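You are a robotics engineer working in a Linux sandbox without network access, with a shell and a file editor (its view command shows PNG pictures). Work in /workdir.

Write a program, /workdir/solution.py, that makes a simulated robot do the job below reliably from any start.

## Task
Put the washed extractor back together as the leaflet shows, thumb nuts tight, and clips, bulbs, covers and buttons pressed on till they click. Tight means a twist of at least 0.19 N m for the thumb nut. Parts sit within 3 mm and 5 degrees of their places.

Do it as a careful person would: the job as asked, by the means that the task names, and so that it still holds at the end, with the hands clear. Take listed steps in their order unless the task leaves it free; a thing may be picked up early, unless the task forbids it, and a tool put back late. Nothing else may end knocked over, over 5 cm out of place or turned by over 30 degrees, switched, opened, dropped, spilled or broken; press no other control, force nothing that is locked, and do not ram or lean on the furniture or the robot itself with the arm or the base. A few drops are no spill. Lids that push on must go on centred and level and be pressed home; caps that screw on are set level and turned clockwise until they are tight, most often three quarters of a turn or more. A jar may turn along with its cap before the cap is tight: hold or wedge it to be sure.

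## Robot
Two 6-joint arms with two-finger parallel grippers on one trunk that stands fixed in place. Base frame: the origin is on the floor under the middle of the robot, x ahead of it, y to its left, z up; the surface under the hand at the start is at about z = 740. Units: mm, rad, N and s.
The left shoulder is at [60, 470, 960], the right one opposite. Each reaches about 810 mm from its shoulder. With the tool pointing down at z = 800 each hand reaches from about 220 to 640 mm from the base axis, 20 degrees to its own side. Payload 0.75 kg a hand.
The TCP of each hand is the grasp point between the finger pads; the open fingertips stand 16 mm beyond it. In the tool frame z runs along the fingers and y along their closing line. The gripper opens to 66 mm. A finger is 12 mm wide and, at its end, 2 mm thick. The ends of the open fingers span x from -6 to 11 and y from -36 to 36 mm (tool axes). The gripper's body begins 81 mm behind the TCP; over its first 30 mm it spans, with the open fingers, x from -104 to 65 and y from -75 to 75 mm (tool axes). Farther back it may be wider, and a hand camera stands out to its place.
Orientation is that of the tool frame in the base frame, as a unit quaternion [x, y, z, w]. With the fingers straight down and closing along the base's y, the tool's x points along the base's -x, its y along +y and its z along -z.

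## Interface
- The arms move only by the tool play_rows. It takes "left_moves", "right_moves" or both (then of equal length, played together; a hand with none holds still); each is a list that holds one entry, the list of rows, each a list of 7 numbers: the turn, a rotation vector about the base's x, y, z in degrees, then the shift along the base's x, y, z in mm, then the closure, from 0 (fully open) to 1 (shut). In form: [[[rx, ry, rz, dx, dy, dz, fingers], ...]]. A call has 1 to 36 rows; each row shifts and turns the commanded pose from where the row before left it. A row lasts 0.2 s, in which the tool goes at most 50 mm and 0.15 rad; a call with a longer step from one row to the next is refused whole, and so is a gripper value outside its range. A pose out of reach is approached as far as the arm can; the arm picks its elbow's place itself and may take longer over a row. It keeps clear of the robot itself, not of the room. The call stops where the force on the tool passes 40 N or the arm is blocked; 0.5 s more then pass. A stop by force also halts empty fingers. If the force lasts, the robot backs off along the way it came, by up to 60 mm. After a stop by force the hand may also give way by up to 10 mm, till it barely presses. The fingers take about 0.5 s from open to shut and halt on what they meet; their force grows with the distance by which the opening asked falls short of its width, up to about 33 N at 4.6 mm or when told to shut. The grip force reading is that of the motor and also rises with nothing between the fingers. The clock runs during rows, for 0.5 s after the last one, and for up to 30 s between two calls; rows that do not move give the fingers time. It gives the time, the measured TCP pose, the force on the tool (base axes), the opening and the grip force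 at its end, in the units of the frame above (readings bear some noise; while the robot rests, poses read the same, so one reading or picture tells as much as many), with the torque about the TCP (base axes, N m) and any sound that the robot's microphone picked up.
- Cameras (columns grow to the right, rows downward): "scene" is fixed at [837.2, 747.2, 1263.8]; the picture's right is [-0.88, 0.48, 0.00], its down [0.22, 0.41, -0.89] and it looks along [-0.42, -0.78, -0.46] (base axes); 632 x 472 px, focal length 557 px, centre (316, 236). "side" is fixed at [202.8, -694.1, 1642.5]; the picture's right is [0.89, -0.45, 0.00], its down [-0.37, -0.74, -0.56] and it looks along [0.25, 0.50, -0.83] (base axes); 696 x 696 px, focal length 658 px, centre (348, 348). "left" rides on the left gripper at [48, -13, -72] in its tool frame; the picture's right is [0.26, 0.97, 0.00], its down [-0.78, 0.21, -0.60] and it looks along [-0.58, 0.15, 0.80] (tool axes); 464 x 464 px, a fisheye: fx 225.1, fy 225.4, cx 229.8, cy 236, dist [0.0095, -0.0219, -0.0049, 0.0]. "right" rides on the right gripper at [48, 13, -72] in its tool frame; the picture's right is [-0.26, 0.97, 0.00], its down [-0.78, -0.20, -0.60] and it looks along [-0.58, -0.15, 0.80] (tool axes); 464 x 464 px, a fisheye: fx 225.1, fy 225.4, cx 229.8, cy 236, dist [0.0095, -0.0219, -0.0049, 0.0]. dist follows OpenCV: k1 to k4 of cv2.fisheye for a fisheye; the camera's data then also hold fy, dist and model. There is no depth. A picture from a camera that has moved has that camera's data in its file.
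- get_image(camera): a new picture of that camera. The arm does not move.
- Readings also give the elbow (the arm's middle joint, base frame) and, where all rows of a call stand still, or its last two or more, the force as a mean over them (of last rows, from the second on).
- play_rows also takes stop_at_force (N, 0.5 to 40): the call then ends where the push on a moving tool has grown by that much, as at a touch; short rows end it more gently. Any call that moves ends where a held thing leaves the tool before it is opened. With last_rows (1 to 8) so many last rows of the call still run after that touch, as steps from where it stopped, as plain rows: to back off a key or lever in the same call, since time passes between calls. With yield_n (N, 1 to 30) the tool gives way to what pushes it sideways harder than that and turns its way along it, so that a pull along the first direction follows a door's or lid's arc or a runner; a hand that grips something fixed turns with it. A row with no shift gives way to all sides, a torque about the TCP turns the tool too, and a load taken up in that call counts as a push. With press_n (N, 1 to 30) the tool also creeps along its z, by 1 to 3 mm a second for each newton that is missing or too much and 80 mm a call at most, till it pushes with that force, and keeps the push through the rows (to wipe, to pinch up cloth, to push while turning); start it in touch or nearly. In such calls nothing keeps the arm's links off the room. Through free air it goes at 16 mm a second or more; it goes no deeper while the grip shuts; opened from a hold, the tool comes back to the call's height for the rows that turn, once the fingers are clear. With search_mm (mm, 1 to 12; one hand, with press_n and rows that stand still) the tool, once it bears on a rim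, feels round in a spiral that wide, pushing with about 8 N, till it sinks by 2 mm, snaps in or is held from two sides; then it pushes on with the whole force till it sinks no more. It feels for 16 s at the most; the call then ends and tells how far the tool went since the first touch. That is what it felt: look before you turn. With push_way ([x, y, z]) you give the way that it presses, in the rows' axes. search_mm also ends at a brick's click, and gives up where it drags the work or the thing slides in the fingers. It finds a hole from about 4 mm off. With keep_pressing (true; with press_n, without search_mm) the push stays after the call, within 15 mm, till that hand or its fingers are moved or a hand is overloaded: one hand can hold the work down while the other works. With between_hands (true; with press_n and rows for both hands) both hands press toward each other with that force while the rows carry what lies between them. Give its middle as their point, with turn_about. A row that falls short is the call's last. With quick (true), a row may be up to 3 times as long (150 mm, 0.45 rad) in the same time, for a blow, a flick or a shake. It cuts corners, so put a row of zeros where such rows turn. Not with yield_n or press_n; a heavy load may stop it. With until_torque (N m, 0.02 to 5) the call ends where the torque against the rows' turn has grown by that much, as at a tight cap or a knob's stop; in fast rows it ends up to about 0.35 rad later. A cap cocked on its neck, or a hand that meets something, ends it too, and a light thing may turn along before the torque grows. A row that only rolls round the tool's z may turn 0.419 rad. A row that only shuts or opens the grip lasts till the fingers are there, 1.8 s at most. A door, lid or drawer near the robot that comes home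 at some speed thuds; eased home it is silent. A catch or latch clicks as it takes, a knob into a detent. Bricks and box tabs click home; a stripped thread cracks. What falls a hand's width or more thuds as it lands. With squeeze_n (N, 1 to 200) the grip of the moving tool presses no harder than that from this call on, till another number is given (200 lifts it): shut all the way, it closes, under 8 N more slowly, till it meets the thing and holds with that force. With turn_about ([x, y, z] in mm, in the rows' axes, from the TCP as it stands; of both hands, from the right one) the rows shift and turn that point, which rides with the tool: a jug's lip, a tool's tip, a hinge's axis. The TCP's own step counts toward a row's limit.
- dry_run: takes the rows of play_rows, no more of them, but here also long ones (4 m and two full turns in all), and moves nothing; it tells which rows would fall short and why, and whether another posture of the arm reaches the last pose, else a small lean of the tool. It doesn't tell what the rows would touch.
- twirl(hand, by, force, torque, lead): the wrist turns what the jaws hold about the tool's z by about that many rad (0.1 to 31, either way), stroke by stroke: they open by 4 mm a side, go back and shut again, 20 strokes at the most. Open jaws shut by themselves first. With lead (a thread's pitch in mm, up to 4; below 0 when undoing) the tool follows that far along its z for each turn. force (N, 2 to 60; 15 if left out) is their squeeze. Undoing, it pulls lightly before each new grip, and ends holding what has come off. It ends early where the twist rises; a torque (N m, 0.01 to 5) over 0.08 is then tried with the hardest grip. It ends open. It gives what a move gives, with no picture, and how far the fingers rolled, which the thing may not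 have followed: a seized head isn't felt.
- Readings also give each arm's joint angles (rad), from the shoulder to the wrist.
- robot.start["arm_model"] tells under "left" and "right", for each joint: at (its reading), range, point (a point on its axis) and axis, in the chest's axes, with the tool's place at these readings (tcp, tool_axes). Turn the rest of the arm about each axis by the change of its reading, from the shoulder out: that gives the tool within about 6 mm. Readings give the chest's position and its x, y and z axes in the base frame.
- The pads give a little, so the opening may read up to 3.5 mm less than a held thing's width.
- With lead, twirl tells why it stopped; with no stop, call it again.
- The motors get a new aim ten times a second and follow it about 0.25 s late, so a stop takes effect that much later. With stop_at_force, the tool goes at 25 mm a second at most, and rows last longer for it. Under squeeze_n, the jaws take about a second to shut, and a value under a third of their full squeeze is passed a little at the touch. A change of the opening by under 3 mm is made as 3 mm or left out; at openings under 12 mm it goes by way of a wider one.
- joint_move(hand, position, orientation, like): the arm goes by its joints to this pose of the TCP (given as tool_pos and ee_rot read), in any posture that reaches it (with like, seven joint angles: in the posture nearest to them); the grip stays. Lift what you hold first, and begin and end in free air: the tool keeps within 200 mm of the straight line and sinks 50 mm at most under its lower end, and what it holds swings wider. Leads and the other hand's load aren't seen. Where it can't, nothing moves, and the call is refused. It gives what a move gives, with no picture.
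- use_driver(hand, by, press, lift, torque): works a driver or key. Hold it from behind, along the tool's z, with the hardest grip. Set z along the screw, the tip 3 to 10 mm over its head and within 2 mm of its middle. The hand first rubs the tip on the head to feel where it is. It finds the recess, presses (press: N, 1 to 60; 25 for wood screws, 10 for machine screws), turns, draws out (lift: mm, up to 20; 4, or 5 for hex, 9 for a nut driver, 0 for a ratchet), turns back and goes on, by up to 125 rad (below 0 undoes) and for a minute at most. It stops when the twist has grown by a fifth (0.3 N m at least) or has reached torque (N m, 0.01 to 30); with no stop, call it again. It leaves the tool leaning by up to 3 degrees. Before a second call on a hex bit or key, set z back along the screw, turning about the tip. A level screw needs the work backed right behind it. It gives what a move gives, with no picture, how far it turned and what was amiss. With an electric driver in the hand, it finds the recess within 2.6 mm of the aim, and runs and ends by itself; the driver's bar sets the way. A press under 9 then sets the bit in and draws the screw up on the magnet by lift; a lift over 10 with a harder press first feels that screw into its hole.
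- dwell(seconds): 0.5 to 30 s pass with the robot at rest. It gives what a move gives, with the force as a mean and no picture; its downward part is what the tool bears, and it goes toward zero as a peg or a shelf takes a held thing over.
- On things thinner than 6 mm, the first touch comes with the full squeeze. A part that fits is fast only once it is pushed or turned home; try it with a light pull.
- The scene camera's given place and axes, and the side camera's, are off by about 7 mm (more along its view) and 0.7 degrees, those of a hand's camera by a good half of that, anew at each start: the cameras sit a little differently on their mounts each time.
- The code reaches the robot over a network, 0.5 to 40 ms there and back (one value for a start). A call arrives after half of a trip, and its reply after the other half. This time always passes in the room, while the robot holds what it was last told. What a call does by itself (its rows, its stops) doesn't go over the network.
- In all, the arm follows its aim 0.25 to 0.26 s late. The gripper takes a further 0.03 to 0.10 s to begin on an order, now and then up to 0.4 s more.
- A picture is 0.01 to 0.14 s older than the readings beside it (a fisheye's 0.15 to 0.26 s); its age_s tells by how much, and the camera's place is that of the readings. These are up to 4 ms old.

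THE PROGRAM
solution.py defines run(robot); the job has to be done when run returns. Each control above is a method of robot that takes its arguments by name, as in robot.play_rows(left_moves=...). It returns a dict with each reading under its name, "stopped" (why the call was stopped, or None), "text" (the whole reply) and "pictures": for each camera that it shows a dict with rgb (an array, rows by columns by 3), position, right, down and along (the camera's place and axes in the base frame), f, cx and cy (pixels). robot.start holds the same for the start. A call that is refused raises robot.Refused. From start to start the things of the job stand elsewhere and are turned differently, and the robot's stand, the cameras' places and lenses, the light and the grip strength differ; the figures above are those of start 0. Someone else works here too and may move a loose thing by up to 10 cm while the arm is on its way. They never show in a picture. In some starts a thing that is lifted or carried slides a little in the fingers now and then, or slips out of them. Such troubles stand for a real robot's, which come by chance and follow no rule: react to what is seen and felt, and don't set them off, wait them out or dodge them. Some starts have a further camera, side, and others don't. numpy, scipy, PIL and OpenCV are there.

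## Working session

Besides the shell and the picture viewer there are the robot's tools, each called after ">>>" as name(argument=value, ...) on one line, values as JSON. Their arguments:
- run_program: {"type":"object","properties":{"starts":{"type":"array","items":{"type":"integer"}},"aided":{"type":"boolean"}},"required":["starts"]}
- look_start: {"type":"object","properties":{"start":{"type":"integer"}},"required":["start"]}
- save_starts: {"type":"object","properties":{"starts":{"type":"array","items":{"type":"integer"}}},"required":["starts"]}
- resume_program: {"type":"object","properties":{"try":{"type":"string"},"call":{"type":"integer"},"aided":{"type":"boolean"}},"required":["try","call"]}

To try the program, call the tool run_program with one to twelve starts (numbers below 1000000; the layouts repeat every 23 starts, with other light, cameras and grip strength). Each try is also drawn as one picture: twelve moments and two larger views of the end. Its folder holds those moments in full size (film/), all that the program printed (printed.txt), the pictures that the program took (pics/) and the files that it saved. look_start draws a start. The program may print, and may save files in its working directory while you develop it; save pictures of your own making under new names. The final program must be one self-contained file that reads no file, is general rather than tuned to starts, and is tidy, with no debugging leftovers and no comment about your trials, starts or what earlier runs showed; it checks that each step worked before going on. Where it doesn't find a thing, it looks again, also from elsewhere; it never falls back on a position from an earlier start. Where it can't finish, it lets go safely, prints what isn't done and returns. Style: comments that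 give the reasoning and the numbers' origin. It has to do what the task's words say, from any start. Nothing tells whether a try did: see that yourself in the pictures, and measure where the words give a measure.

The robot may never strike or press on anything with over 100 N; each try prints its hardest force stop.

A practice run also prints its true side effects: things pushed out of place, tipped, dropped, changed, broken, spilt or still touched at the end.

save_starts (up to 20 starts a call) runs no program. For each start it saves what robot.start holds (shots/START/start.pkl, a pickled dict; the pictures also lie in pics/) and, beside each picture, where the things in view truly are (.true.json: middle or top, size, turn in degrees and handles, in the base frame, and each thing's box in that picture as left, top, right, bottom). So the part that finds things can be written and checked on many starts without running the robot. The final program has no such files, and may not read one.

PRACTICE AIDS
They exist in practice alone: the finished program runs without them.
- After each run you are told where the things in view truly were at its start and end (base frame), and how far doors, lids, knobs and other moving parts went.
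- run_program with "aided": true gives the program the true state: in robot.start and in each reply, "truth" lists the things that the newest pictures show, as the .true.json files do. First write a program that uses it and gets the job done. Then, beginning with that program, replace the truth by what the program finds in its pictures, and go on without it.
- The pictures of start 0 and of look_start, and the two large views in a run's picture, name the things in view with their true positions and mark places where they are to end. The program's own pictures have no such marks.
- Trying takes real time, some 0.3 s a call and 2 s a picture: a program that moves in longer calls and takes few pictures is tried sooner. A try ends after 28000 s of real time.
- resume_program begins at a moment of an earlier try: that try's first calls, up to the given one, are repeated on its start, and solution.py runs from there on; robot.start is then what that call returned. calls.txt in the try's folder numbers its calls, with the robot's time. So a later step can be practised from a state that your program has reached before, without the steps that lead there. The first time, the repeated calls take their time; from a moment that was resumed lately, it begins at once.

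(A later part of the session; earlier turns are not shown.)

```bash
cd /workdir; cat src/00* 2>/dev/null; cat src/10_geometry.py src/20_picture.py
```

```text
import copy
import functools

import cv2
import numpy as np
from scipy.optimize import least_squares
from scipy.spatial.transform import Rotation

# ----------------------------------------------------------------------------------------------
# Poses (4 x 4, mm) and the arm's kinematics
# ----------------------------------------------------------------------------------------------

DEG = np.pi / 180
UP = np.array([0.0, 0.0, 1.0])


def rot_x(a):
    c, s = np.cos(a), np.sin(a)
    return np.array([[1, 0, 0], [0, c, -s], [0, s, c]])


def rot_y(a):
    c, s = np.cos(a), np.sin(a)
    return np.array([[c, 0, s], [0, 1, 0], [-s, 0, c]])


def rot_z(a):
    c, s = np.cos(a), np.sin(a)
    return np.array([[c, -s, 0], [s, c, 0], [0, 0, 1]])


def to_rotvec(R):
    return Rotation.from_matrix(R).as_rotvec()


def from_rotvec(v):
    return cv2.Rodrigues(np.array(v, float))[0]


def pose(R=None, p=(0, 0, 0)):
    T = np.eye(4)
    T[:3, 3] = p
    if R is not None:
        T[:3, :3] = R
    return T


def inverse(T):
    return pose(T[:3, :3].T, -T[:3, :3].T @ T[:3, 3])


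def apply(T, points):
    return np.asarray(points, float) @ T[:3, :3].T + T[:3, 3]


def shifted(T, d):
    return pose(T[:3, :3], T[:3, 3] + d)


def raised(T, height):
    return shifted(T, height * UP)


def turned(T, R, about):
    """T after the base-frame rotation R about a point."""
    return pose(R @ T[:3, :3], about + R @ (T[:3, 3] - about))


def small(x):
    """The pose of a shift and a rotation vector."""
    return pose(from_rotvec(x[3:]), x[:3])


def gap(A, B):
    """Shift and rotation vector from A to B, in A's own axes."""
    D = inverse(A) @ B
    return np.r_[D[:3, 3], to_rotvec(D[:3, :3])]


def norm(v):
    return float(np.linalg.norm(v))


def wrap(a, period=2 * np.pi):
    return (a + period / 2) % period - period / 2


def yaw_of(T):
    return np.arctan2(T[1, 0], T[0, 0])


def lean_of(T):
    return np.arccos(np.clip(T[2, 2], -1, 1))


def tool_axes(heading, tilt):
    """Closing line level; the fingers point down and, by tilt, toward the heading."""
    return rot_z(heading) @ rot_y(np.pi - tilt)


def toward(heading):
    return np.array([np.cos(heading), np.sin(heading), 0.0])


def heading_of(T):
    return np.arctan2(-T[0, 1], T[1, 1])


class Kinematics:
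    """Waist, shoulder, elbow and a roll-pitch-roll wrist; all sizes from the robot's arm_model."""

    def __init__(self, model, chest):
        real = [0, 1, 3, 4, 5, 6]  # the third of the seven listed joints does not move
        points, at = np.array(model["point"]) + chest, np.array(model["at"])
        self.limits = np.array(model["range"])[real]
        self.shoulder = points[1]
        self.sense = np.sign(model["axis"][0][2])  # one arm is the mirror image of the other
        upper = points[3] - points[1]
        self.upper, self.fore = norm(upper), norm(points[5] - points[3])
        self.hand = norm(model["tcp"] + chest - points[5])
        out = rot_z(self.sense * at[0])[:, 0]
        self.bend = np.arctan2(upper @ out, upper[2]) - at[1]  # the upper arm is cranked

    def links(self, q):
        """The tool's pose, the joints' axes and a point on each."""
        s = self.sense
        waist = rot_z(s * q[0])
        elbow = self.shoulder + waist @ rot_y(q[1] + self.bend)[:, 2] * self.upper
        fore = waist @ rot_y(q[1] + q[2])
        wrist = elbow + fore[:, 2] * self.fore
        rolled = fore @ rot_z(s * q[3])
        R = rolled @ rot_y(q[4]) @ rot_z(s * q[5])
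        axes = [s * UP, waist[:, 1], waist[:, 1], s * fore[:, 2], rolled[:, 1], s * R[:, 2]]
        points = [self.shoulder, self.shoulder, elbow, wrist, wrist, wrist]
        return pose(R, wrist + R[:, 2] * self.hand), np.array(axes), np.array(points)

    def forward(self, q):
        return self.links(q)[0]

    def jacobian(self, q, point):
        _, axes, points = self.links(q)
        return np.vstack([np.cross(axes, point - points).T, axes.T])

    def wrist(self, T):
        return T[:3, 3] - T[:3, 2] * self.hand - self.shoulder

    def bearing(self, p):
        return np.arctan2(p[1] - self.shoulder[1], p[0] - self.shoulder[0])

    def solve(self, T):
        """Joint angles with the elbow up; a pose too far away gives the stretched arm."""
        w, a, b, s = self.wrist(T), self.upper, self.fore, self.sense
        bearing = np.arctan2(w[1], w[0])
        elbow = np.arccos(np.clip((w @ w - a * a - b * b) / (2 * a * b), -1, 1))
        lift = np.arctan2(np.hypot(w[0], w[1]), w[2]) - np.arctan2(b * np.sin(elbow), a + b * np.cos(elbow))
        M = (rot_z(bearing) @ rot_y(lift + elbow)).T @ T[:3, :3]
        return np.array([s * bearing, lift - self.bend, elbow + self.bend, s * np.arctan2(M[1, 2], M[0, 2]),
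                         np.arccos(np.clip(M[2, 2], -1, 1)), s * np.arctan2(M[2, 1], -M[2, 0])])

    def spare(self, T):
        """How many mm nearer than its limit the wrist is; below 0 for a pose to keep out of. Near
        a straight wrist the arm flips it, and the last joint needs room to turn."""
        q = self.solve(T)
        if q[4] < 14 * DEG or np.any(np.abs(q - self.limits.mean(1)) > np.ptp(self.limits, axis=1) / 2 - 8 * DEG):
            return -1.0
        return self.upper + self.fore - 12 - norm(self.wrist(T))

    def straight(self, A, B, step=25.0):
        """Poses along a line from A to B, without A."""
        d, w = B[:3, 3] - A[:3, 3], to_rotvec(B[:3, :3] @ A[:3, :3].T)
        n = int(max(norm(d) / step, norm(w) / 0.1)) + 1
        return [pose(from_rotvec(w * t) @ A[:3, :3], A[:3, 3] + d * t) for t in np.arange(1, n + 1) / n]

    def swing(self, A, B):
        """Poses from A to B, without A, with the wrist going round the shoulder. Such a way stays
        in reach, keeps a held part level and never winds the last joint past its end."""
        ends, tilts = [], []
        for T in (A, B):
            w = self.wrist(T)
            bearing = np.arctan2(w[1], w[0])
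            ends.append(np.array([np.hypot(w[0], w[1]), w[2], bearing, wrap(heading_of(T) - bearing)]))
            tilts.append(rot_z(-heading_of(T)) @ T[:3, :3])
        change, tip = ends[1] - ends[0], to_rotvec(tilts[1] @ tilts[0].T)
        turn = np.hypot(change[2] + change[3], norm(tip))
        length = norm([change[0], change[1], change[2] * max(ends[0][0], ends[1][0])]) + self.hand * norm(tip)
        n, out = int(max(length / 35, turn / 0.12)) + 1, []
        for t in np.arange(1, n + 1) / n:
            r, z, bearing, roll = ends[0] + t * change
            R = rot_z(bearing + roll) @ from_rotvec(tip * t) @ tilts[0]
            out.append(pose(R, self.shoulder + [r * np.cos(bearing), r * np.sin(bearing), z] + R[:, 2] * self.hand))
        return out

# ----------------------------------------------------------------------------------------------
# Shapes. A solid is an upright cylinder or box; an edge sample is a point and a tangent, with the
# top face on the tangent's left.
# ----------------------------------------------------------------------------------------------

def line(a, b, step=4.0):
    a, b = np.array(a, float), np.array(b, float)
    count = max(2, int(norm(b - a) / step))
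    share = (np.arange(count)[:, None] + 1) / (count + 1)
    return np.hstack([a + share * (b - a), np.tile((b - a) / norm(b - a), (count, 1))])


def circle(x, y, z, r, step=3.0):
    a = np.linspace(0, 2 * np.pi, max(16, int(2 * np.pi * r / step)), endpoint=False)
    return np.stack([x + r * np.cos(a), y + r * np.sin(a), z + 0 * a, -np.sin(a), np.cos(a), 0 * a], 1)


def rectangle(x, y, z, half_x, half_y, step=4.0):
    corners = [(x + i * half_x, y + j * half_y, z) for i, j in ((-1, -1), (1, -1), (1, 1), (-1, 1))]
    return np.vstack([line(corners[i - 1], corners[i], step) for i in range(4)])


def hole(edges):
    return edges * [1, 1, 1, -1, -1, -1]


class Cylinder:
    def __init__(self, radius, low, high, x=0.0, y=0.0):
        self.radius, self.low, self.high, self.middle = radius, low, high, np.array([x, y])

    def rim(self, z):
        return circle(*self.middle, z, self.radius, max(2.0, self.radius / 10))

    def uprights(self, eye):
        """Where the side's outline stands as seen from the eye."""
        d = eye[:2] - self.middle
        half = np.arccos(min(self.radius / (norm(d) + 1e-9), 1))
        return [self.middle + self.radius * rot_z(np.arctan2(d[1], d[0]) + s * half)[:2, 0] for s in (-1, 1)]

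    def beside(self, P):
        return np.hypot(*(P[:, :2] - self.middle).T) - self.radius

    def crossing(self, P, D):
        """The stretch of each ray P + t D that lies within the outline."""
        p, d = P[:, :2] - self.middle, D[:, :2]
        a, b = (d * d).sum(1) + 1e-12, (p * d).sum(1)
        root = np.sqrt(np.maximum(b * b - a * ((p * p).sum(1) - self.radius ** 2), 0))
        return (-b - root) / a, (-b + root) / a


class Box:
    def __init__(self, half_x, half_y, low, high, x=0.0, y=0.0):
        self.half, self.low, self.high, self.middle = np.array([half_x, half_y]), low, high, np.array([x, y])

    def rim(self, z):
        return rectangle(*self.middle, z, *self.half)

    def uprights(self, eye):
        return [self.middle + self.half * (i, j) for i in (-1, 1) for j in (-1, 1)]

    def beside(self, P):
        d = np.abs(P[:, :2] - self.middle) - self.half
        return np.hypot(*np.maximum(d, 0).T) + np.minimum(d.max(1), 0)

    def crossing(self, P, D):
        ends = (np.array([-self.half, self.half])[:, None] + self.middle - P[:, :2]) / (D[:, :2] + 1e-9)
        return ends.min(0).max(1), ends.max(0).min(1)


def distance(solids, P):
    """From each point to the nearest solid; below zero inside one."""
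    out = np.full(len(P), np.inf)
    for solid in solids:
        a, b = solid.beside(P), np.maximum(solid.low - P[:, 2], P[:, 2] - solid.high)
        out = np.minimum(out, np.hypot(np.maximum(a, 0), np.maximum(b, 0)) + np.minimum(np.maximum(a, b), 0))
    return out


def hidden(solids, P, eye):
    """Which points have more than a millimetre of solid between them and the eye."""
    D = eye - P
    length, out = np.linalg.norm(D, axis=1), np.zeros(len(P), bool)
    for solid in solids:
        enter, leave = solid.crossing(P, D)
        ends = (np.array([[solid.low], [solid.high]]) - P[:, 2]) / (D[:, 2] + 1e-9)
        inside = np.minimum(np.minimum(leave, ends.max(0)), 1) - np.maximum(np.maximum(enter, ends.min(0)), 0)
        out |= inside * length > 1
    return out


# ----------------------------------------------------------------------------------------------
# Pictures and edge fitting
# ----------------------------------------------------------------------------------------------

class Picture:
    """A hand camera's fisheye picture. Points are given in the camera's frame."""

    def __init__(self, data):
        self.raw = np.asarray(data["rgb"], np.uint8)
        self.cast = np.ones(3, np.float32)
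        self.focal = np.array([data["f"], data.get("fy", data["f"])])
        self.centre = np.array([data["cx"], data["cy"]])
        self.dist = np.array(data["dist"])
        axes = np.array([data["right"], data["down"], data["along"]]).T
        self.pose = self.given = pose(Rotation.from_matrix(axes).as_matrix(), data["position"])
        self.free = self.disc = np.zeros(self.raw.shape[:2], np.uint8)  # free: the lens's disc less the fingers
        cv2.circle(self.disc, tuple(int(c) for c in self.centre), 233, 1, -1)
        self.disc[[0, 1, -2, -1]] = self.disc[:, [0, 1, -2, -1]] = 0

    def pale(self):
        """High for white alone."""
        return np.minimum.reduce(cv2.split(self.raw)).astype(np.float32)

    def _stretch(self, angle):
        a, k = np.minimum(angle * angle, 1.7), self.dist
        return 1 + a * (k[0] + a * (k[1] + a * (k[2] + a * k[3])))

    def project(self, P):
        r = np.hypot(P[..., 0], P[..., 1]) + 1e-9
        angle = np.arctan2(r, P[..., 2])
        return P[..., :2] * (angle * self._stretch(angle) / r)[..., None] * self.focal + self.centre

    def ray(self, uv):
        x = (np.asarray(uv, float) - self.centre) / self.focal
        angle = r = np.hypot(x[..., 0], x[..., 1]) + 1e-9
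        for _ in range(6):
            angle = r / self._stretch(angle)
        return np.concatenate([x * (np.sin(angle) / r)[..., None], np.cos(angle)[..., None]], -1)

    @staticmethod
    def sample(image, uv):
        """The image's values at a list or a grid of pixels."""
        if uv.ndim == 2:  # OpenCV takes rows of limited length
            rows = [Picture.sample(image, uv[None, i:i + 30000])[0] for i in range(0, len(uv), 30000)]
            return np.concatenate(rows) if rows else image[0, :0]
        return cv2.remap(image, uv.astype(np.float32), None, cv2.INTER_LINEAR)

    def pixels(self, points):
        """The pixels of points in the base frame."""
        return self.project(apply(inverse(self.pose), points))

    def sees(self, points, things=()):
        """Which points lie clear of the fingers and of the things, each its solids and its pose."""
        shown = self.sample(self.free, self.pixels(points)) > 0
        for solids, T in things:
            back = inverse(T)
            shown &= ~hidden(solids, apply(back, points), apply(back, self.pose[:3, 3]))
        return shown

    def offsets(self, T, edges, reach, tone):
        """For each edge sample of a thing at T (base frame): how far along its normal the picture
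        has an edge (px), how steep that is, and how the offset changes with a small motion of the
        thing in its own axes. With a tone (a mix of the colours, or an image) only a rise of it
        toward the face counts, without one any change of colour."""
        M = inverse(self.pose) @ T
        P = apply(M, edges[:, :3])
        uv = self.project(P)
        slopes = np.stack([self.project(P + 0.01 * axis) - uv for axis in M[:3, :3].T], 1) * 100
        along = (slopes * edges[:, 3:, None]).sum(1)
        along /= np.linalg.norm(along, axis=1, keepdims=True) + 1e-9
        normal = along[:, ::-1] * [1, -1]
        steps = np.arange(-reach - 1, reach + 1.01, 0.5)
        grid = uv[:, None] + steps[:, None] * normal[:, None]
        image = tone if isinstance(tone, np.ndarray) else self.raw
        profile = sum(self.sample(image, grid + k * along[:, None]).astype(np.float32) for k in (-0.8, 0, 0.8)) / 3
        if isinstance(tone, tuple):
            profile = profile @ (tone / self.cast)
        rise, at = (profile[:, 3:] - profile[:, :-3]) / 1.5, (steps[3:] + steps[:-3]) / 2
        if rise.ndim == 3:
            rise = np.linalg.norm(rise, axis=2)
        peak = (rise[:, 1:-1] >= rise[:, :-2]) & (rise[:, 1:-1] > rise[:, 2:])
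        merit = peak * np.maximum(rise[:, 1:-1], 0) * np.exp(-(at[1:-1] / reach) ** 2)
        best, row = merit.argmax(1) + 1, np.arange(len(uv))
        a, b, c = rise[row, best - 1], rise[row, best], rise[row, best + 1]
        offset = at[best] + np.clip(0.25 * (a - c) / np.minimum(a - 2 * b + c, -1e-6), -0.5, 0.5)
        shift = (slopes * normal[:, None]).sum(2)
        return offset, b * (merit.max(1) > 0), np.hstack([shift, np.cross(edges[:, :3], shift)])


class Fit:
    """A thing's pose refined on the edges of a picture, looked for within so many pixels, round
    after round. `edges(T)` gives those in view, as pairs of samples and the tone that shows them.
    The prior is a pose and its spread along and about the given axes."""

    def __init__(self, picture, T, edges, reaches, prior, spread, axes=np.eye(3), bleed=0.0):
        own = np.kron(np.eye(2), axes.T @ T[:3, :3]) / np.array(spread)[:, None]
        stiffness = own.T @ own
        self.pose, self.support, self.count, self.information = T, 0.0, 0, stiffness
        for reach in reaches:
            seen = [picture.offsets(self.pose, samples, reach, tone) for samples, tone in edges(self.pose) if len(samples)]
            if not seen:
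                return
            offset, slope, J = (np.concatenate(x) for x in zip(*seen))
            offset = offset + bleed
            trust, pull, x = np.clip((slope - 2.5) / 10, 0, 1), gap(self.pose, prior), np.zeros(6)  # grain stays under 2.5
            for share in (1, 0.5, 0.3, 0.2):  # outliers lose their say step by step
                weight = 2 * trust / (1 + ((offset - J @ x) / max(reach * share, 0.6)) ** 2) ** 2
                self.information = J.T @ (J * weight[:, None]) + stiffness
                x = np.linalg.solve(self.information, J.T @ (weight * offset) + stiffness @ pull)
            self.pose = self.pose @ small(x)
            agree = np.minimum(4 * trust, 1) * (np.abs(offset - J @ x) < 0.9)
            self.support, self.count = float(agree.mean()), len(offset)
```

```bash
cd /workdir; cat src/30_body.py src/35_parts.py
```

```text
# ----------------------------------------------------------------------------------------------
# The extractor's body, measured in the hand cameras' pictures. Its frame: x along the long side,
# y toward the back (away from the buttons), z = 0 in the top face.
# ----------------------------------------------------------------------------------------------

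TABLE = 740.0
BODY_HEIGHT = 52.3
BODY_HALF = (179.5, 112.7)
FAN = (0.0, 32.3)
WELLS = [(-120.0, 32.3), (120.0, 32.3)]
POCKET = (62.1, -82.8)
STUDS = [(0.0, -32.7), (0.0, 97.3)]
PEGS = [(-120.0, -32.7), (120.0, -32.7)]
SOCKETS = [(-148.0, -81.0), (148.0, -81.0)]
DISCS = {"red": (-11.8, -79.9), "green": (-49.8, -79.9), "yellow": (-87.9, -79.9)}
OPENINGS = ([Cylinder(54.4, -40, 0, *FAN), Box(31.85, 18.9, -20, 0, *POCKET)] + [Box(42, 57.15, -30, 0, *w) for w in WELLS]
            + [Cylinder(13.4, 0, 0, *d) for d in DISCS.values()])
BODY = [Box(*BODY_HALF, -BODY_HEIGHT, 0)]
TOP_EDGES = np.vstack([rectangle(0, 0, 0, *BODY_HALF, 5)] + [hole(o.rim(0)) for o in OPENINGS])


def level_grid(low, high, z, step):
    """Points on a level plane; rows go along y, columns along x."""
    x, y = np.meshgrid(np.arange(low[0], high[0], step), np.arange(low[1], high[1], step))
    return np.stack([x, y, np.full(x.shape, z)], -1)


def body_guesses(picture):
    """Rough poses of the body: where the picture, laid on the top face's plane, is white on the
    face and darker in its openings and round it."""
    step, z = 5.0, TABLE + BODY_HEIGHT
    grid = level_grid((0, -650), (950, 650), z, step)
    uv = picture.pixels(grid)
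    pale, free = picture.sample(picture.pale(), uv), picture.sample(picture.free, uv)
    white = np.percentile(pale[free > 0], 95)
    evidence = (np.clip((pale / white - 0.8) / 0.12, -1, 1) * free).astype(np.float32)
    window = level_grid((-240, -240), (241, 241), 0, step)
    found = []
    for yaw in np.arange(0, 360, 5) * DEG:
        P = window.reshape(-1, 3) @ rot_z(yaw)
        outside = BODY[0].beside(P)
        face = (outside < 0) & (distance(OPENINGS, P) > 0)
        template = np.where(face, 1, -1.0 * (outside < 20)).astype(np.float32).reshape(window.shape[:2])
        _, score, _, (column, row) = cv2.minMaxLoc(cv2.filter2D(evidence, -1, template, borderType=cv2.BORDER_CONSTANT))
        found.append((score, pose(rot_z(yaw), grid[row, column])))
    return [T for _, T in sorted(found, key=lambda f: -f[0])[:4]]


def fit_body(picture, guess, spread, reaches, things=()):
    """Fit the top face's edges. White spreads over a darker neighbour by about 0.28 px."""
    pale = picture.pale()
    return Fit(picture, guess, lambda T: [(TOP_EDGES[picture.sees(apply(T, TOP_EDGES[:, :3]), things)], pale)],
               reaches, guess, spread, bleed=0.28)


def colour_cast(pictures, body):
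    """The colour that the white top face takes on, where it isn't overexposed."""
    spots = level_grid((-170, -105), (170, 105), 0, 8).reshape(-1, 3)
    spots = apply(body, spots[distance(OPENINGS, spots) > 6])
    seen = np.vstack([p.sample(p.raw, p.pixels(spots[p.sees(spots)])) for p in pictures]).astype(np.float32)
    seen = seen[(seen.max(1) < 250) & (seen.min(1) > 120)]
    return np.median(seen / seen.mean(1, keepdims=True), 0) if len(seen) > 20 else np.ones(3, np.float32)


def search_body(picture, guesses, things=()):
    """The best fit from guesses that may be a few centimetres and degrees off."""
    best = None
    for guess in guesses:
        for shift in ((0, 0, 0), (0, 0, 15), (0, 0, -15), (12, 12, 0), (-12, 12, 0), (12, -12, 0), (-12, -12, 0)):
            fit = fit_body(picture, shifted(guess, shift), [30] * 3 + [0.1] * 3, (14, 10, 7, 5, 3, 2, 2), things)
            if best is None or fit.support * fit.count > best.support * best.count:
                best = fit
            if best.support > 0.8 and best.count > 150:
                return best
    return best


# ----------------------------------------------------------------------------------------------
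# The loose parts. Sizes are measured in the hand cameras' pictures; a part's origin is the middle
# of its foot.
# ----------------------------------------------------------------------------------------------

TRAY_FLOOR = 4.0
NO_EDGES = np.zeros((0, 6))
# Tones: mixes of red, green and blue in which a part is lighter than what lies round it. Those
# that sum to zero are blind to shadows.
YELLOWISH, REDDISH, GREENISH, BLUISH = (1, 0, -1), (1, -1, 0), (-0.5, 1, -0.5), (0, -1, 1)
DARK, LIGHT = (-0.33, -0.33, -0.33), (1, 0, 0)


class Kind:
    """solids: its shape; marks: edges on its upper side; face: points where it has its colour
    (red, green and blue in shares of 300); contrast: its tone against the table or a tray, in
    log units; period: the turn after which it looks the same, 0 if it is round."""

    def __init__(self, name, solids, marks, face, colour, tone, contrast, period=0.0, plain=()):
        self.name, self.solids, self.marks, self.face = name, [*solids, *plain], marks, face[:, :3]
        self.colour, self.tone, self.contrast, self.period = np.array(colour), tone, contrast, period
        self.toned = solids  # the plain solids have another colour
        self.rims = np.vstack([s.rim(z) for s in self.solids for z in (s.low, s.high)])
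        self.height, self.radius = self.rims[:, 2].max(), np.hypot(*self.rims[:, :2].T).max()

    def edges(self, picture, things=(), toned=True):
        """For a Fit: the outline in the part's tone, and the marks and plain solids in colour."""
        def in_view(T):
            eye = apply(inverse(T), picture.pose[:3, 3])
            E = np.vstack([self.rims] + [line((*u, s.low), (*u, s.high), 2) for s in self.solids for u in s.uprights(eye)])
            E = E[picture.sees(apply(T, E[:, :3]), things) & ~hidden(self.solids, E[:, :3], eye)]
            across = np.cross(eye - E[:, :3], E[:, 3:])
            across /= np.linalg.norm(across, axis=1, keepdims=True) + 1e-9
            left, right = (hidden(self.solids, 2 * (E[:, :3] + s * across) - eye, eye) for s in (1, -1))
            E = np.where(right[:, None], hole(E), E)[left != right]
            own = (distance(self.toned, E[:, :3]) < 0.1) & toned
            marks = self.marks[picture.sees(apply(T, self.marks[:, :3]), things)]
            return [(E[own], self.tone), (np.vstack([E[~own], marks]), None)]

        return in_view

    def likeness(self, picture, T, things=()):
        """From 0 to 1: how well the colour fits."""
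        spots = apply(T, self.face)
        spots = spots[picture.sees(spots, things)]
        if len(spots) < 3:
            return 0.0
        colour = np.median(picture.sample(picture.raw, picture.pixels(spots)), 0) / picture.cast + 1e-3
        if norm(self.colour - 100) < 10 and (colour.mean() < 85) != (self.tone is DARK):
            return 0.0  # black and grey differ in lightness alone
        allowed = 7 + 0.2 * norm(self.colour - 100)
        return float(np.exp(-0.5 * (norm(300 * colour / colour.sum() - self.colour) / allowed) ** 2))


def button(name, colour, tone, contrast):
    return Kind(name + " button", [Cylinder(10, 0, 18)], NO_EDGES, circle(0, 0, 18, 4), colour, tone, contrast)


EARS = [(0, -65), (0, 65)]
IMPELLER = Kind("impeller", [Cylinder(50, 0, 28)], np.vstack([circle(0, 0, 28, 41, 5), circle(0, 0, 18, 11), circle(0, 0, 18, 3.2)]),
                circle(0, 0, 28, 45), (63, 93, 143), BLUISH, 0.3)
GUARD = Kind("guard", [Cylinder(57, 0, 3), Cylinder(10, 3, 20)] + [Cylinder(11, 0, 3, *e) for e in EARS],
             np.vstack([circle(0, 0, 20, 10)] + [circle(*e, 3, 3.4) for e in EARS]), circle(0, 0, 20, 5), (101, 100, 99), REDDISH, 0.12, np.pi)
CHARCOAL = Kind("charcoal filter", [Box(34, 55, 0, 8), Box(4, 18, 8, 23)], NO_EDGES, rectangle(0, 0, 8, 22, 42), (97, 98, 105), DARK, 0.7, np.pi)
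GREASE = Kind("grease filter", [Box(40, 55, 0, 5), Box(4, 18, 5, 22)], NO_EDGES, rectangle(0, 0, 5, 26, 42), (97, 99, 104), REDDISH, 0.14, np.pi)
CUP = Kind("grease cup", [Box(29.7, 16.7, 0, 32)], NO_EDGES, rectangle(0, 0, 30, 28, 15), (157, 98, 45), YELLOWISH, 0.7, np.pi)
NUT = Kind("thumb nut", [Cylinder(12.3, 0, 15)], circle(0, 0, 15, 3), circle(0, 0, 15, 7.5), (134, 112, 54), YELLOWISH, 0.6)
CLIP = Kind("clip", [Cylinder(14.5, 0, 2.5), Cylinder(7.8, 2.5, 19)], NO_EDGES, circle(0, 0, 19, 4), (97, 98, 105), DARK, 0.6)
BULB = Kind("bulb", [Cylinder(8, 9, 27.5)], NO_EDGES, np.vstack([circle(0, 0, z, 3) for z in (15, 21)]), (122, 112, 66), YELLOWISH, 0.4,
            plain=[Cylinder(5.7, 0, 9)])
COVER = Kind("lamp cover", [Cylinder(21.5, 0, 35)], circle(0, 0, 35, 21.5), circle(0, 0, 35, 12), (96, 100, 104), LIGHT, 0.25)
BUTTONS = {"red": button("red", (182, 61, 57), REDDISH, 0.7), "green": button("green", (82, 141, 77), GREENISH, 0.35),
           "yellow": button("yellow", (145, 123, 33), YELLOWISH, 0.9)}
COUNTS = {IMPELLER: 1, GUARD: 1, CHARCOAL: 2, GREASE: 2, CUP: 1, NUT: 3, CLIP: 2, BULB: 2, COVER: 2, **{b: 1 for b in BUTTONS.values()}}


class Sighting:
    def __init__(self, kind, T, merit):
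        self.kind, self.pose, self.merit = kind, T, merit

    @property
    def middle(self):
        return apply(self.pose, (0, 0, self.kind.height / 2))


def lying(kind, middle, yaw, floor):
    """A round part on its side, its top toward yaw; its x points down."""
    R = rot_z(yaw) @ rot_y(np.pi / 2)
    return pose(R, np.array([*middle[:2], floor + kind.radius]) - R[:, 2] * kind.height / 2)


def floor_under(picture, middle, radius):
    """The trays are teal; the table is grey."""
    ring = circle(middle[0], middle[1], TABLE, radius + 4)[:, :3]
    colour = picture.sample(picture.raw, picture.pixels(ring[picture.sees(ring)])) / picture.cast
    return TABLE + TRAY_FLOOR * (len(colour) > 0 and np.mean(colour[:, 1] > 1.11 * colour[:, 0]) > 0.4)


class PlanView:
    """A picture laid on a level plane a little over the table, in logs of its colours."""
    STEP = 2.5

    def __init__(self, picture, height, around, span, things):
        self.grid = level_grid(around[:2] - span, around[:2] + span, TABLE + height, self.STEP)
        uv = picture.pixels(self.grid)
        self.logs = np.log(picture.sample(picture.raw, uv) / picture.cast + 15)
        self.free = picture.sample(picture.free, uv).astype(np.float32)
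        for solids, T in things:
            back = inverse(T)
            self.free.flat[hidden(solids, apply(back, self.grid.reshape(-1, 3)), apply(back, picture.pose[:3, 3]))] = 0

    def blobs(self, kind):
        """Places and turns at which a band just inside the part's footprint is lighter in the
        part's tone than a band just outside."""
        skip = 2 if kind.radius > 40 else 1
        tone, free = (self.logs @ np.array(kind.tone, np.float32))[::skip, ::skip], self.free[::skip, ::skip].copy()
        best, turn = np.zeros_like(tone), np.zeros_like(tone)
        for yaw, bands in footprints(kind, skip * self.STEP):
            means = []
            for band in bands:
                total, share = (cv2.filter2D(a, -1, band, borderType=cv2.BORDER_CONSTANT) for a in (tone * free, free))
                means.append(np.where(share > 0.5, total / np.maximum(share, 0.5), np.nan))
            score = np.nan_to_num(means[0] - means[1]) / kind.contrast
            best, turn = np.maximum(best, score), np.where(score > best, yaw, turn)
        peaks = np.argwhere((best > 0.45) & (best == cv2.dilate(best, np.ones((9, 9)))))
        return [(self.grid[skip * i, skip * j], turn[i, j]) for i, j in sorted(peaks, key=lambda ij: -best[tuple(ij)])[:6]]


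@functools.cache
def footprints(kind, step):
    half, out = step * np.ceil((kind.radius + 9) / step), []
    window = level_grid((-half, -half), (half + 1, half + 1), 0, step)
    for yaw in np.arange(0, kind.period + 1e-3, 10 * DEG)[:18]:
        off = np.min([s.beside(window.reshape(-1, 3) @ rot_z(yaw)) for s in kind.solids], 0).reshape(window.shape[:2])
        out.append((yaw, [(band / band.sum()).astype(np.float32) for band in ((off < -1) & (off > -7), (off > 3) & (off < 9))]))
    return out


def fit_resting(picture, kind, guess, things, reaches=(7, 4, 3, 2, 2)):
    """Fit a part that rests on a level surface, whose height is known to a millimetre or two."""
    spins = kind.period > 0 or abs(guess[2, 2]) < 0.5
    spread = [10, 10, 1.2, 0.3 * DEG, 0.3 * DEG, (20 if spins else 0.1) * DEG]
    fit = Fit(picture, guess, kind.edges(picture, things), reaches, guess, spread)
    rim = apply(fit.pose, kind.rims[:, :3])
    return Sighting(kind, fit.pose, fit.support * kind.likeness(picture, fit.pose, things) * min(1, 1.3 * picture.sees(rim, things).mean()))


def detect(picture, kinds, around, span, things):
    """The parts of these kinds that the picture shows within a span of a place, each with a merit."""
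    out, plans = [], {}
    for kind in kinds:
        height = 5 if kind.solids[0].high < 10 else 18 if kind.solids[0].high >= 28 else 10
        if height not in plans:
            plans[height] = PlanView(picture, height, around, span, things)
        for middle, yaw in plans[height].blobs(kind):
            floor = floor_under(picture, middle, kind.radius)
            if kind is BULB:  # it lies on its side, and the blob is its glass alone
                guesses = [lying(kind, middle - 4 * toward(a), a, floor) for a in np.arange(0, 360, 30) * DEG]
            else:
                guesses = [pose(rot_z(yaw), [*middle[:2], floor])]
            guesses = [T for T in guesses if kind.likeness(picture, T, things) > 0.1]
            if len(guesses) > 1:
                guesses = [max((fit_resting(picture, kind, T, things, (3, 2)) for T in guesses), key=lambda s: s.merit).pose]
            out += [fit_resting(picture, kind, T, things) for T in guesses]
    return [s for s in out if s.merit > 0.25]
```

```bash
cd /workdir; cat src/40_arm.py src/60_survey.py src/65_scene.py
```

```text
# ----------------------------------------------------------------------------------------------
# One arm: readings, pictures and motion
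# ----------------------------------------------------------------------------------------------

FULL_OPENING = 66.0
# A finger in the tool frame, y counted outward from its pad: two convex pieces, and three edges
# of its outline with the background on their left. Measured in the hand cameras' pictures.
BLADE = np.array([(-0.8, 0, 16), (9, 0, 16), (9, 2, 16), (-0.8, 2, 16), (-21, 6, -40), (18, 23, -30), (18, 5, -30),
                  (-29, 10, -64), (14, 28, -52)])
KNUCKLE = np.array([(x, y, z) for y in (6, 28) for x, z in ((20, -37), (25, -43), (27, -49), (15, -78), (-27, -75))])
FINGER_EDGES = np.vstack([line((-15.1, 4.0, -23.2), (-0.8, 0, 16), 2.5), line((-0.8, 0, 16), (9, 0, 16), 1),
                          line((9, 2, 16), (14.5, 14.3, -11.6), 2.5)])


def both_fingers(points, opening):
    one = points + [0, opening / 2, 0]
    return one, one * [1, -1, 1]


class Arm:
    def __init__(self, robot, name):
        self.robot, self.name, self.side = robot, name, 1 if name == "left" else -1
        start = robot.start
        self.kin = Kinematics(start["arm_model"][name], np.array(start["chest position"]).round())
        self.offsets = np.zeros(6)  # true joint angles less the read ones
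        self.slack = np.zeros(6)  # where in its dead band each joint's command stands
        self.closure = 0.0
        self.cast = np.ones(3, np.float32)
        self.read(start)
        self.given_mount = inverse(self.kin.forward(self.q)) @ Picture(start["pictures"][name]).given
        self.mount = self.given_mount.copy()  # the camera's true pose in the tool frame

    def read(self, reply):
        name = self.name
        self.q = self.kin.solve(pose(Rotation.from_quat(reply[name + "_ee_rot"]).as_matrix(), reply[name + "_tool_pos"]))
        self.width = reply[name + "_width"]
        self.force = np.array(reply[name + "_wrist_force"])
        self.reply = reply

    @property
    def pose(self):
        return self.kin.forward(self.q + self.offsets)

    # ---- pictures

    def look(self):
        return self.develop(Picture(self.robot.get_image(camera=self.name)["pictures"][self.name]))

    def develop(self, picture, margin=2):
        """Give a picture its true pose and strike out the fingers, with a margin in pixels."""
        if not hasattr(picture, "q"):
            picture.q, picture.width = self.kin.solve(picture.given @ inverse(self.given_mount)), self.width
        picture.tool = self.kin.forward(picture.q + self.offsets)
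        picture.pose, picture.cast = picture.tool @ self.mount, self.cast
        covered = np.zeros_like(picture.disc)
        covered[415:] = 1  # the gripper's rail
        for piece in (*both_fingers(BLADE, picture.width), *both_fingers(KNUCKLE, picture.width)):
            P = apply(inverse(self.mount), piece)
            P = P[cv2.convexHull((P[:, :2] / np.maximum(P[:, 2:], 1)).astype(np.float32), returnPoints=False)[:, 0]]
            outline = np.linspace(P, np.roll(P, -1, 0), 6, endpoint=False, axis=1).reshape(-1, 3)
            cv2.fillPoly(covered, [np.round(picture.project(outline)).astype(np.int32)], 1)
        picture.free = picture.disc & (1 - cv2.dilate(covered, np.ones((2 * margin + 1,) * 2, np.uint8)))
        return picture

    def fit_fingers(self, pictures):
        """Where the open fingers stand before the camera. In the mean of many pictures they alone
        stay sharp. The mount is off by some millimetres, but hardly turned."""
        view, mean = copy.copy(pictures[0]), np.mean([p.pale() for p in pictures], 0)
        view.pose = self.given_mount
        one = FINGER_EDGES + [0, view.width / 2, 0, 0, 0, 0]
        edges = [(np.vstack([one, one * [1, -1, 1, -1, 1, -1]]), mean)]
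        fits = [Fit(view, pose(p=shift), lambda T: edges, (14, 10, 7, 5, 3, 2, 2), pose(), [5] * 3 + [0.2 * DEG] * 3)
                for shift in np.vstack([np.zeros(3), 5 * np.eye(3), -5 * np.eye(3)])]
        return max(fits, key=lambda fit: fit.support)

    # ---- motion

    def play(self, rows, **options):
        self.read(self.robot.play_rows(**{self.name + "_moves": [rows]}, **options))
        return self.reply

    def still(self, count):
        return [[0, 0, 0, 0, 0, 0, self.closure]] * count

    def dead_band(self):
        """Half the angle by which a joint's command can move before friction lets the joint
        follow, a little under what slow ramps show; the shoulder's grows with its load."""
        reach = norm(self.kin.wrist(self.pose)[:2])
        return np.array([0.25, np.interp(reach, (300, 450, 560), (0.4, 0.55, 0.85)), 0.25, 0.1, 0.1, 0.2]) * DEG

    def follow(self, path, rest=1, **options):
        """Take the tool through true poses. Each joint's command runs ahead of the joint by its
        dead band, so that the joint turns round when the path does."""
        band, q, slack, rows = self.dead_band(), self.q, self.slack, []
        command = self.kin.forward(q + slack)
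        for T in path:
            goal = self.kin.solve(T) - self.offsets
            slack = np.clip(slack + 4 * (goal - q), -band, band)
            q, target = goal, self.kin.forward(goal + slack)
            shift, turn = target[:3, 3] - command[:3, 3], to_rotvec(target[:3, :3] @ command[:3, :3].T)
            n = int(max(norm(shift) / 49, norm(turn) / 0.148)) + 1
            rows += [[*(turn / DEG / n).tolist(), *(shift / n).tolist(), self.closure]] * n
            command = target
        rows += self.still(rest)
        for first in range(0, len(rows), 36):
            if self.play(rows[first:first + 36], **options)["stopped"]:
                break
        self.slack = np.clip(slack + (q - self.q) * (len(path) < 4), -band, band)
        return self.reply

    def line(self, T, step=25.0, **options):
        return self.follow(self.kin.straight(self.pose, T, step), **options)

    def swing(self, T, **options):
        return self.follow(self.kin.swing(self.pose, T), **options)

    def settle(self, T, within=1.0, tries=4):
        """Correct by the readings until the TCP is within so many mm of its goal."""
        for _ in range(tries):
            off = gap(self.pose, T)
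            if norm(off[:3]) < within and norm(off[3:]) < 1.2 * DEG:
                break
            self.line(T)

    def grip(self, opening, rest=3, **options):
        self.closure = float(np.clip(1 - opening / FULL_OPENING, 0, 1))
        return self.play(self.still(rest), **options)

    def within_reach(self, T, spare=15):
        """T, drawn toward the shoulder as far as needed."""
        while norm(self.kin.wrist(T)) > self.kin.upper + self.kin.fore - 12 - spare:
            T = shifted(T, -10 * toward(self.kin.bearing(T[:3, 3])))
        return T

    def park(self):
        """High over the arm's own side, out of the other arm's way."""
        heading = self.side * 5 * DEG
        goal = pose(tool_axes(heading, 0), self.kin.shoulder + 330 * toward(heading) + 30 * UP)
        if norm(gap(self.pose, goal)[:3]) > 40:
            self.swing(goal)


def calibrate(arms, views, fingers, body):
    """Joint offsets, camera mounts and the body's pose that explain the views, each an arm, a
    picture and the body's pose in the camera. The spreads are what the readings are off by."""
    noise = np.array([0.6] * 3 + [0.15 * DEG] * 3)
    spread = np.array([1, 1, 1, 2.5, 2.5, 2.5]) * DEG
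    units = np.array([1, 1, 1, DEG, DEG, DEG])

    def adopt(x):
        for arm, own in zip(arms, x[4:].reshape(2, 12)):
            arm.offsets = own[:6] * spread
            arm.mount = inverse(fingers[arm].pose @ small(own[6:] * units)) @ arm.given_mount
        return pose(rot_z(yaw_of(body) + x[3] * DEG), [*(body[:2, 3] + x[:2]), TABLE + BODY_HEIGHT + x[2]])

    def misfit(x):
        back = inverse(adopt(x))
        out = [gap(inverse(M), back @ arm.kin.forward(p.q + arm.offsets) @ arm.mount) / noise for arm, p, M in views]
        for arm, own in zip(arms, x[4:].reshape(2, 12)):
            out += [own[:6], (own[6:] * units) @ np.linalg.cholesky(fingers[arm].information)]
        return np.concatenate(out + [x[:4] / [50, 50, 3, 10]])

    return adopt(least_squares(misfit, np.zeros(28), loss="soft_l1", f_scale=2).x)


# ----------------------------------------------------------------------------------------------
# The first look round
# ----------------------------------------------------------------------------------------------

def locate_body(arms, robot):
    """A first pose of the body, good to a few centimetres."""
    pictures = [arm.develop(Picture(robot.start["pictures"][arm.name]), 20) for arm in arms]
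    fits = [search_body(p, body_guesses(p)) for p in pictures]
    for arm in arms:
        arm.park()
    elsewhere = [(arm, y) for y in (60, 260) for arm in arms]
    while not any(fit.support > 0.6 and fit.count > 150 for fit in fits):
        if not elsewhere:
            return None
        arm, y = elsewhere.pop(0)
        arm.swing(pose(tool_axes(0, 15 * DEG), (400, arm.side * y, 1000)))
        picture = arm.develop(arm.look(), 20)
        fits = [search_body(picture, body_guesses(picture))]
        arm.park()
    best = max(fits, key=lambda fit: fit.support ** 3 * fit.count).pose
    return pose(rot_z(yaw_of(best)), [*best[:2, 3], TABLE + BODY_HEIGHT])


def survey_poses(arm, body):
    """In along the near part of the arm's side, round the body with the wrist turned every way
    (which tells the joints' offsets apart), and to and fro over the middle and the far part."""
    side, z = arm.side, TABLE + 180
    near = [pose(tool_axes(side * heading * DEG, 0), (390, side * y, z)) for y, heading in ((570, 0), (380, -15), (190, 15), (20, -20))]
    aim, over = body[:3, 3] + [-10, side * 50, 0], []
    for turn, tilt, height in ((85, 12, 120), (40, 35, 110), (0, -8, 150), (-40, 35, 110), (-85, 12, 120)):
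        heading = arm.kin.bearing(aim) + side * turn * DEG
        over.append(pose(tool_axes(heading, tilt * DEG), aim + height * (UP - 0.7 * np.tan(tilt * DEG) * toward(heading))))
    spots = [(body[0, 3] + 100, side * body[1, 3] + 70, 26), (520, 230, 12), (510, 410, 10), (510, 590, 10), (650, 540, 28), (640, 330, 28)]
    far = [pose(tool_axes(arm.kin.bearing((x, side * y)), tilt * DEG), (x, side * y, z)) for x, y, tilt in spots]
    return [arm.within_reach(T) for T in near + over + far]


def body_views(pictures, body, rough):
    """The body's pose in the camera for each picture that shows much of it from near by."""
    views = []
    for arm, picture in pictures:
        if arm.develop(picture).sees(apply(body, TOP_EDGES[:, :3])).sum() < 200 or norm(gap(picture.pose, body)[:3]) > 400:
            continue
        guesses = [body]
        if rough:
            guesses += [T for T in body_guesses(picture) if norm(gap(T, body) * [1, 1, 1, 300, 300, 300]) < 150]
        fit = search_body(picture, guesses)
        if fit.support > 0.75 and fit.count > 150:
            views.append((arm, picture, inverse(picture.pose) @ fit.pose))
    return views


def survey(arms, body):
    """Pictures of the whole table; they also calibrate the arms. Gives them and the body's pose."""
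    pictures, fingers = [], {}
    for arm in arms:
        own = []
        for T in survey_poses(arm, body):
            arm.swing(T)
            own.append(arm.look())
        arm.park()
        fingers[arm] = arm.fit_fingers(own)
        arm.mount = inverse(fingers[arm].pose) @ arm.given_mount
        pictures += [(arm, picture) for picture in own]
    for rough in (True, False):
        views = body_views(pictures, body, rough)
        body = calibrate(arms, views, fingers, body)
    for arm in arms:
        arm.cast = colour_cast([picture for owner, picture, _ in views if owner is arm], body)
    return [arm.develop(picture) for arm, picture in pictures], body


# ----------------------------------------------------------------------------------------------
# What stands where
# ----------------------------------------------------------------------------------------------

LEAFLET = [Box(40, 200, 0, 308, x=40)]  # leaning back by 26 degrees, with its prop behind it
TRAY_RIM = 15.0
FITTINGS = ([Cylinder(3, 0, 14, *p) for p in STUDS] + [Cylinder(3, 0, 11, *p) for p in (*PEGS, *DISCS.values())]
            + [Cylinder(r, 0, h, *p) for p in SOCKETS for r, h in ((10.5, 9), (17.5, 4))])


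def find_leaflet(pictures, body):
    """Its foot is a light line against its own shadow, some way behind the body."""
    x, y, yaw = (a.reshape(-1, 1, 1) for a in np.meshgrid(np.arange(150, 330, 4), np.arange(-80, 81, 40), np.arange(-24, 25, 2) * DEG))
    back = np.concatenate([np.cos(yaw), np.sin(yaw), 0 * yaw], 2)
    foot = np.concatenate([body[0, 3] + x, body[1, 3] + y, TABLE + 0 * x], 2)
    P = (foot + np.linspace(-195, 195, 14)[:, None] * np.cross(UP, back)).reshape(-1, 3)
    step, total, count = 4 * np.repeat(back[:, 0], 14, 0), np.zeros(len(P)), np.zeros(len(P))
    for picture in pictures:
        if norm(picture.pose[:2, 3] - body[:2, 3]) < 250:
            pale, shown = np.log(picture.pale() + 15), picture.sees(P, [(BODY, body)])
            behind, before = (picture.sample(pale, picture.pixels(P + s * step)) for s in (1, -1))
            total, count = total + shown * np.clip(behind - before, -0.2, 0.2), count + shown
    best = (total / (count + 1)).reshape(-1, 14).sum(1).argmax()
    return pose(rot_z(yaw[best, 0, 0]) @ rot_y(26 * DEG), foot[best, 0])


class Ground:
    """The table seen from above, each spot from the picture that shows it best: the trays, and
    where it is flat."""
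    STEP = 4.0

    def __init__(self, pictures, things):
        self.grid = level_grid((180, -760), (860, 760), TABLE + TRAY_FLOOR, self.STEP)
        P = self.grid.reshape(-1, 3)
        blur, colour = np.full(len(P), np.inf), np.zeros((len(P), 3), np.float32)
        for picture in pictures:
            d = picture.pose[:3, 3] - P
            own = (d * d).sum(1) / d[:, 2]
            better = np.flatnonzero(own < blur)
            better = better[picture.sees(P[better], things)]
            blur[better], colour[better] = own[better], picture.sample(picture.raw, picture.pixels(P[better])) / picture.cast
        red, green, blue = cv2.split(cv2.blur(colour.reshape(self.grid.shape), (2, 2)) + 1)
        teal = (green > 1.11 * red) & (np.abs(blue / green - 1.03) < 0.1) & (green > 60)
        grey = (np.abs(red / green - 1) < 0.06) & (np.abs(blue / green - 1) < 0.09) & (green > 60) & (green < 185)
        self.trays = []
        for outline in cv2.findContours(cv2.morphologyEx(teal.astype(np.uint8), cv2.MORPH_OPEN, np.ones((2, 2))), cv2.RETR_EXTERNAL, cv2.CHAIN_APPROX_SIMPLE)[0]:
            middle, size, turn = cv2.minAreaRect(outline)
            half = np.array(size) * self.STEP / 2
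            if 90 < half.min() < 150 and 140 < half.max() < 200:
                self.trays.append((half, pose(rot_z(turn * DEG), [*(P[0, :2] + np.array(middle) * self.STEP), TABLE])))
        self.floor = np.where(grey.ravel(), TABLE, np.nan)
        for half, T in self.trays:
            off = Box(*half, 0, 0).beside(apply(inverse(T), P))
            self.floor[off < 6] = np.nan
            self.floor[off < -12] = TABLE + TRAY_FLOOR
        self.floor = self.floor.reshape(teal.shape)

    def rims(self):
        return [([Box(3, half[1], 0, TRAY_RIM, x=s * (half[0] - 3)) for s in (-1, 1)]
                 + [Box(half[0], 3, 0, TRAY_RIM, y=s * (half[1] - 3)) for s in (-1, 1)], T) for half, T in self.trays]

    def flat_spots(self, radius):
        """Points with nothing but table, or nothing but tray floor, within the radius."""
        out = []
        for z in (TABLE, TABLE + TRAY_FLOOR):
            room = cv2.distanceTransform(np.pad(self.floor == z, 1).astype(np.uint8), cv2.DIST_L2, 5)[1:-1, 1:-1] * self.STEP
            out.append(self.grid[::3, ::3][room[::3, ::3] > radius] * [1, 1, 0] + z * UP)
        return np.vstack(out)


def look_at_all(picture, kinds, things):
    """Sightings in the middle of a picture, their merits lowered where they are far or seen aslant."""
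    eye, ray = picture.pose[:3, 3], picture.pose[:3, :3] @ picture.ray((232, 140))
    sightings = detect(picture, kinds, eye + ray * (TABLE - eye[2]) / min(ray[2], -0.6), 260, things)
    for sighting in sightings:
        d = eye - sighting.middle
        sighting.merit *= min(1, 300 / norm(d)) * min(1, 1.2 * d[2] / norm(d))
    return sightings


def overlap(a, b):
    """Whether two sightings claim the same room."""
    big, little = sorted((a, b), key=lambda s: -s.kind.radius)
    inner = apply(inverse(big.pose), little.middle[None])
    return distance(big.kind.solids[:1], inner * [1, 1, 0] + big.kind.solids[0].high * UP)[0] < 0.6 * little.kind.radius


def pool(sightings, wanted, known=()):
    """The likeliest parts, so many of each kind. A sighting gains by others that agree with it."""
    def worth(sighting):
        same = sorted((s.merit for s in sightings if s.kind is sighting.kind and norm(s.middle - sighting.middle) < 7), reverse=True)
        return sighting.merit + 0.15 * sum(same[:3]) + 0.15 * (sighting.kind.radius > 40)

    found = []
    for sighting in sorted((s for s in sightings if s.merit > 0.4), key=worth, reverse=True):
        if sum(s.kind is sighting.kind for s in found) < wanted.get(sighting.kind, 0) and not any(overlap(sighting, s) for s in (*found, *known)):
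            found.append(sighting)
    return found
```

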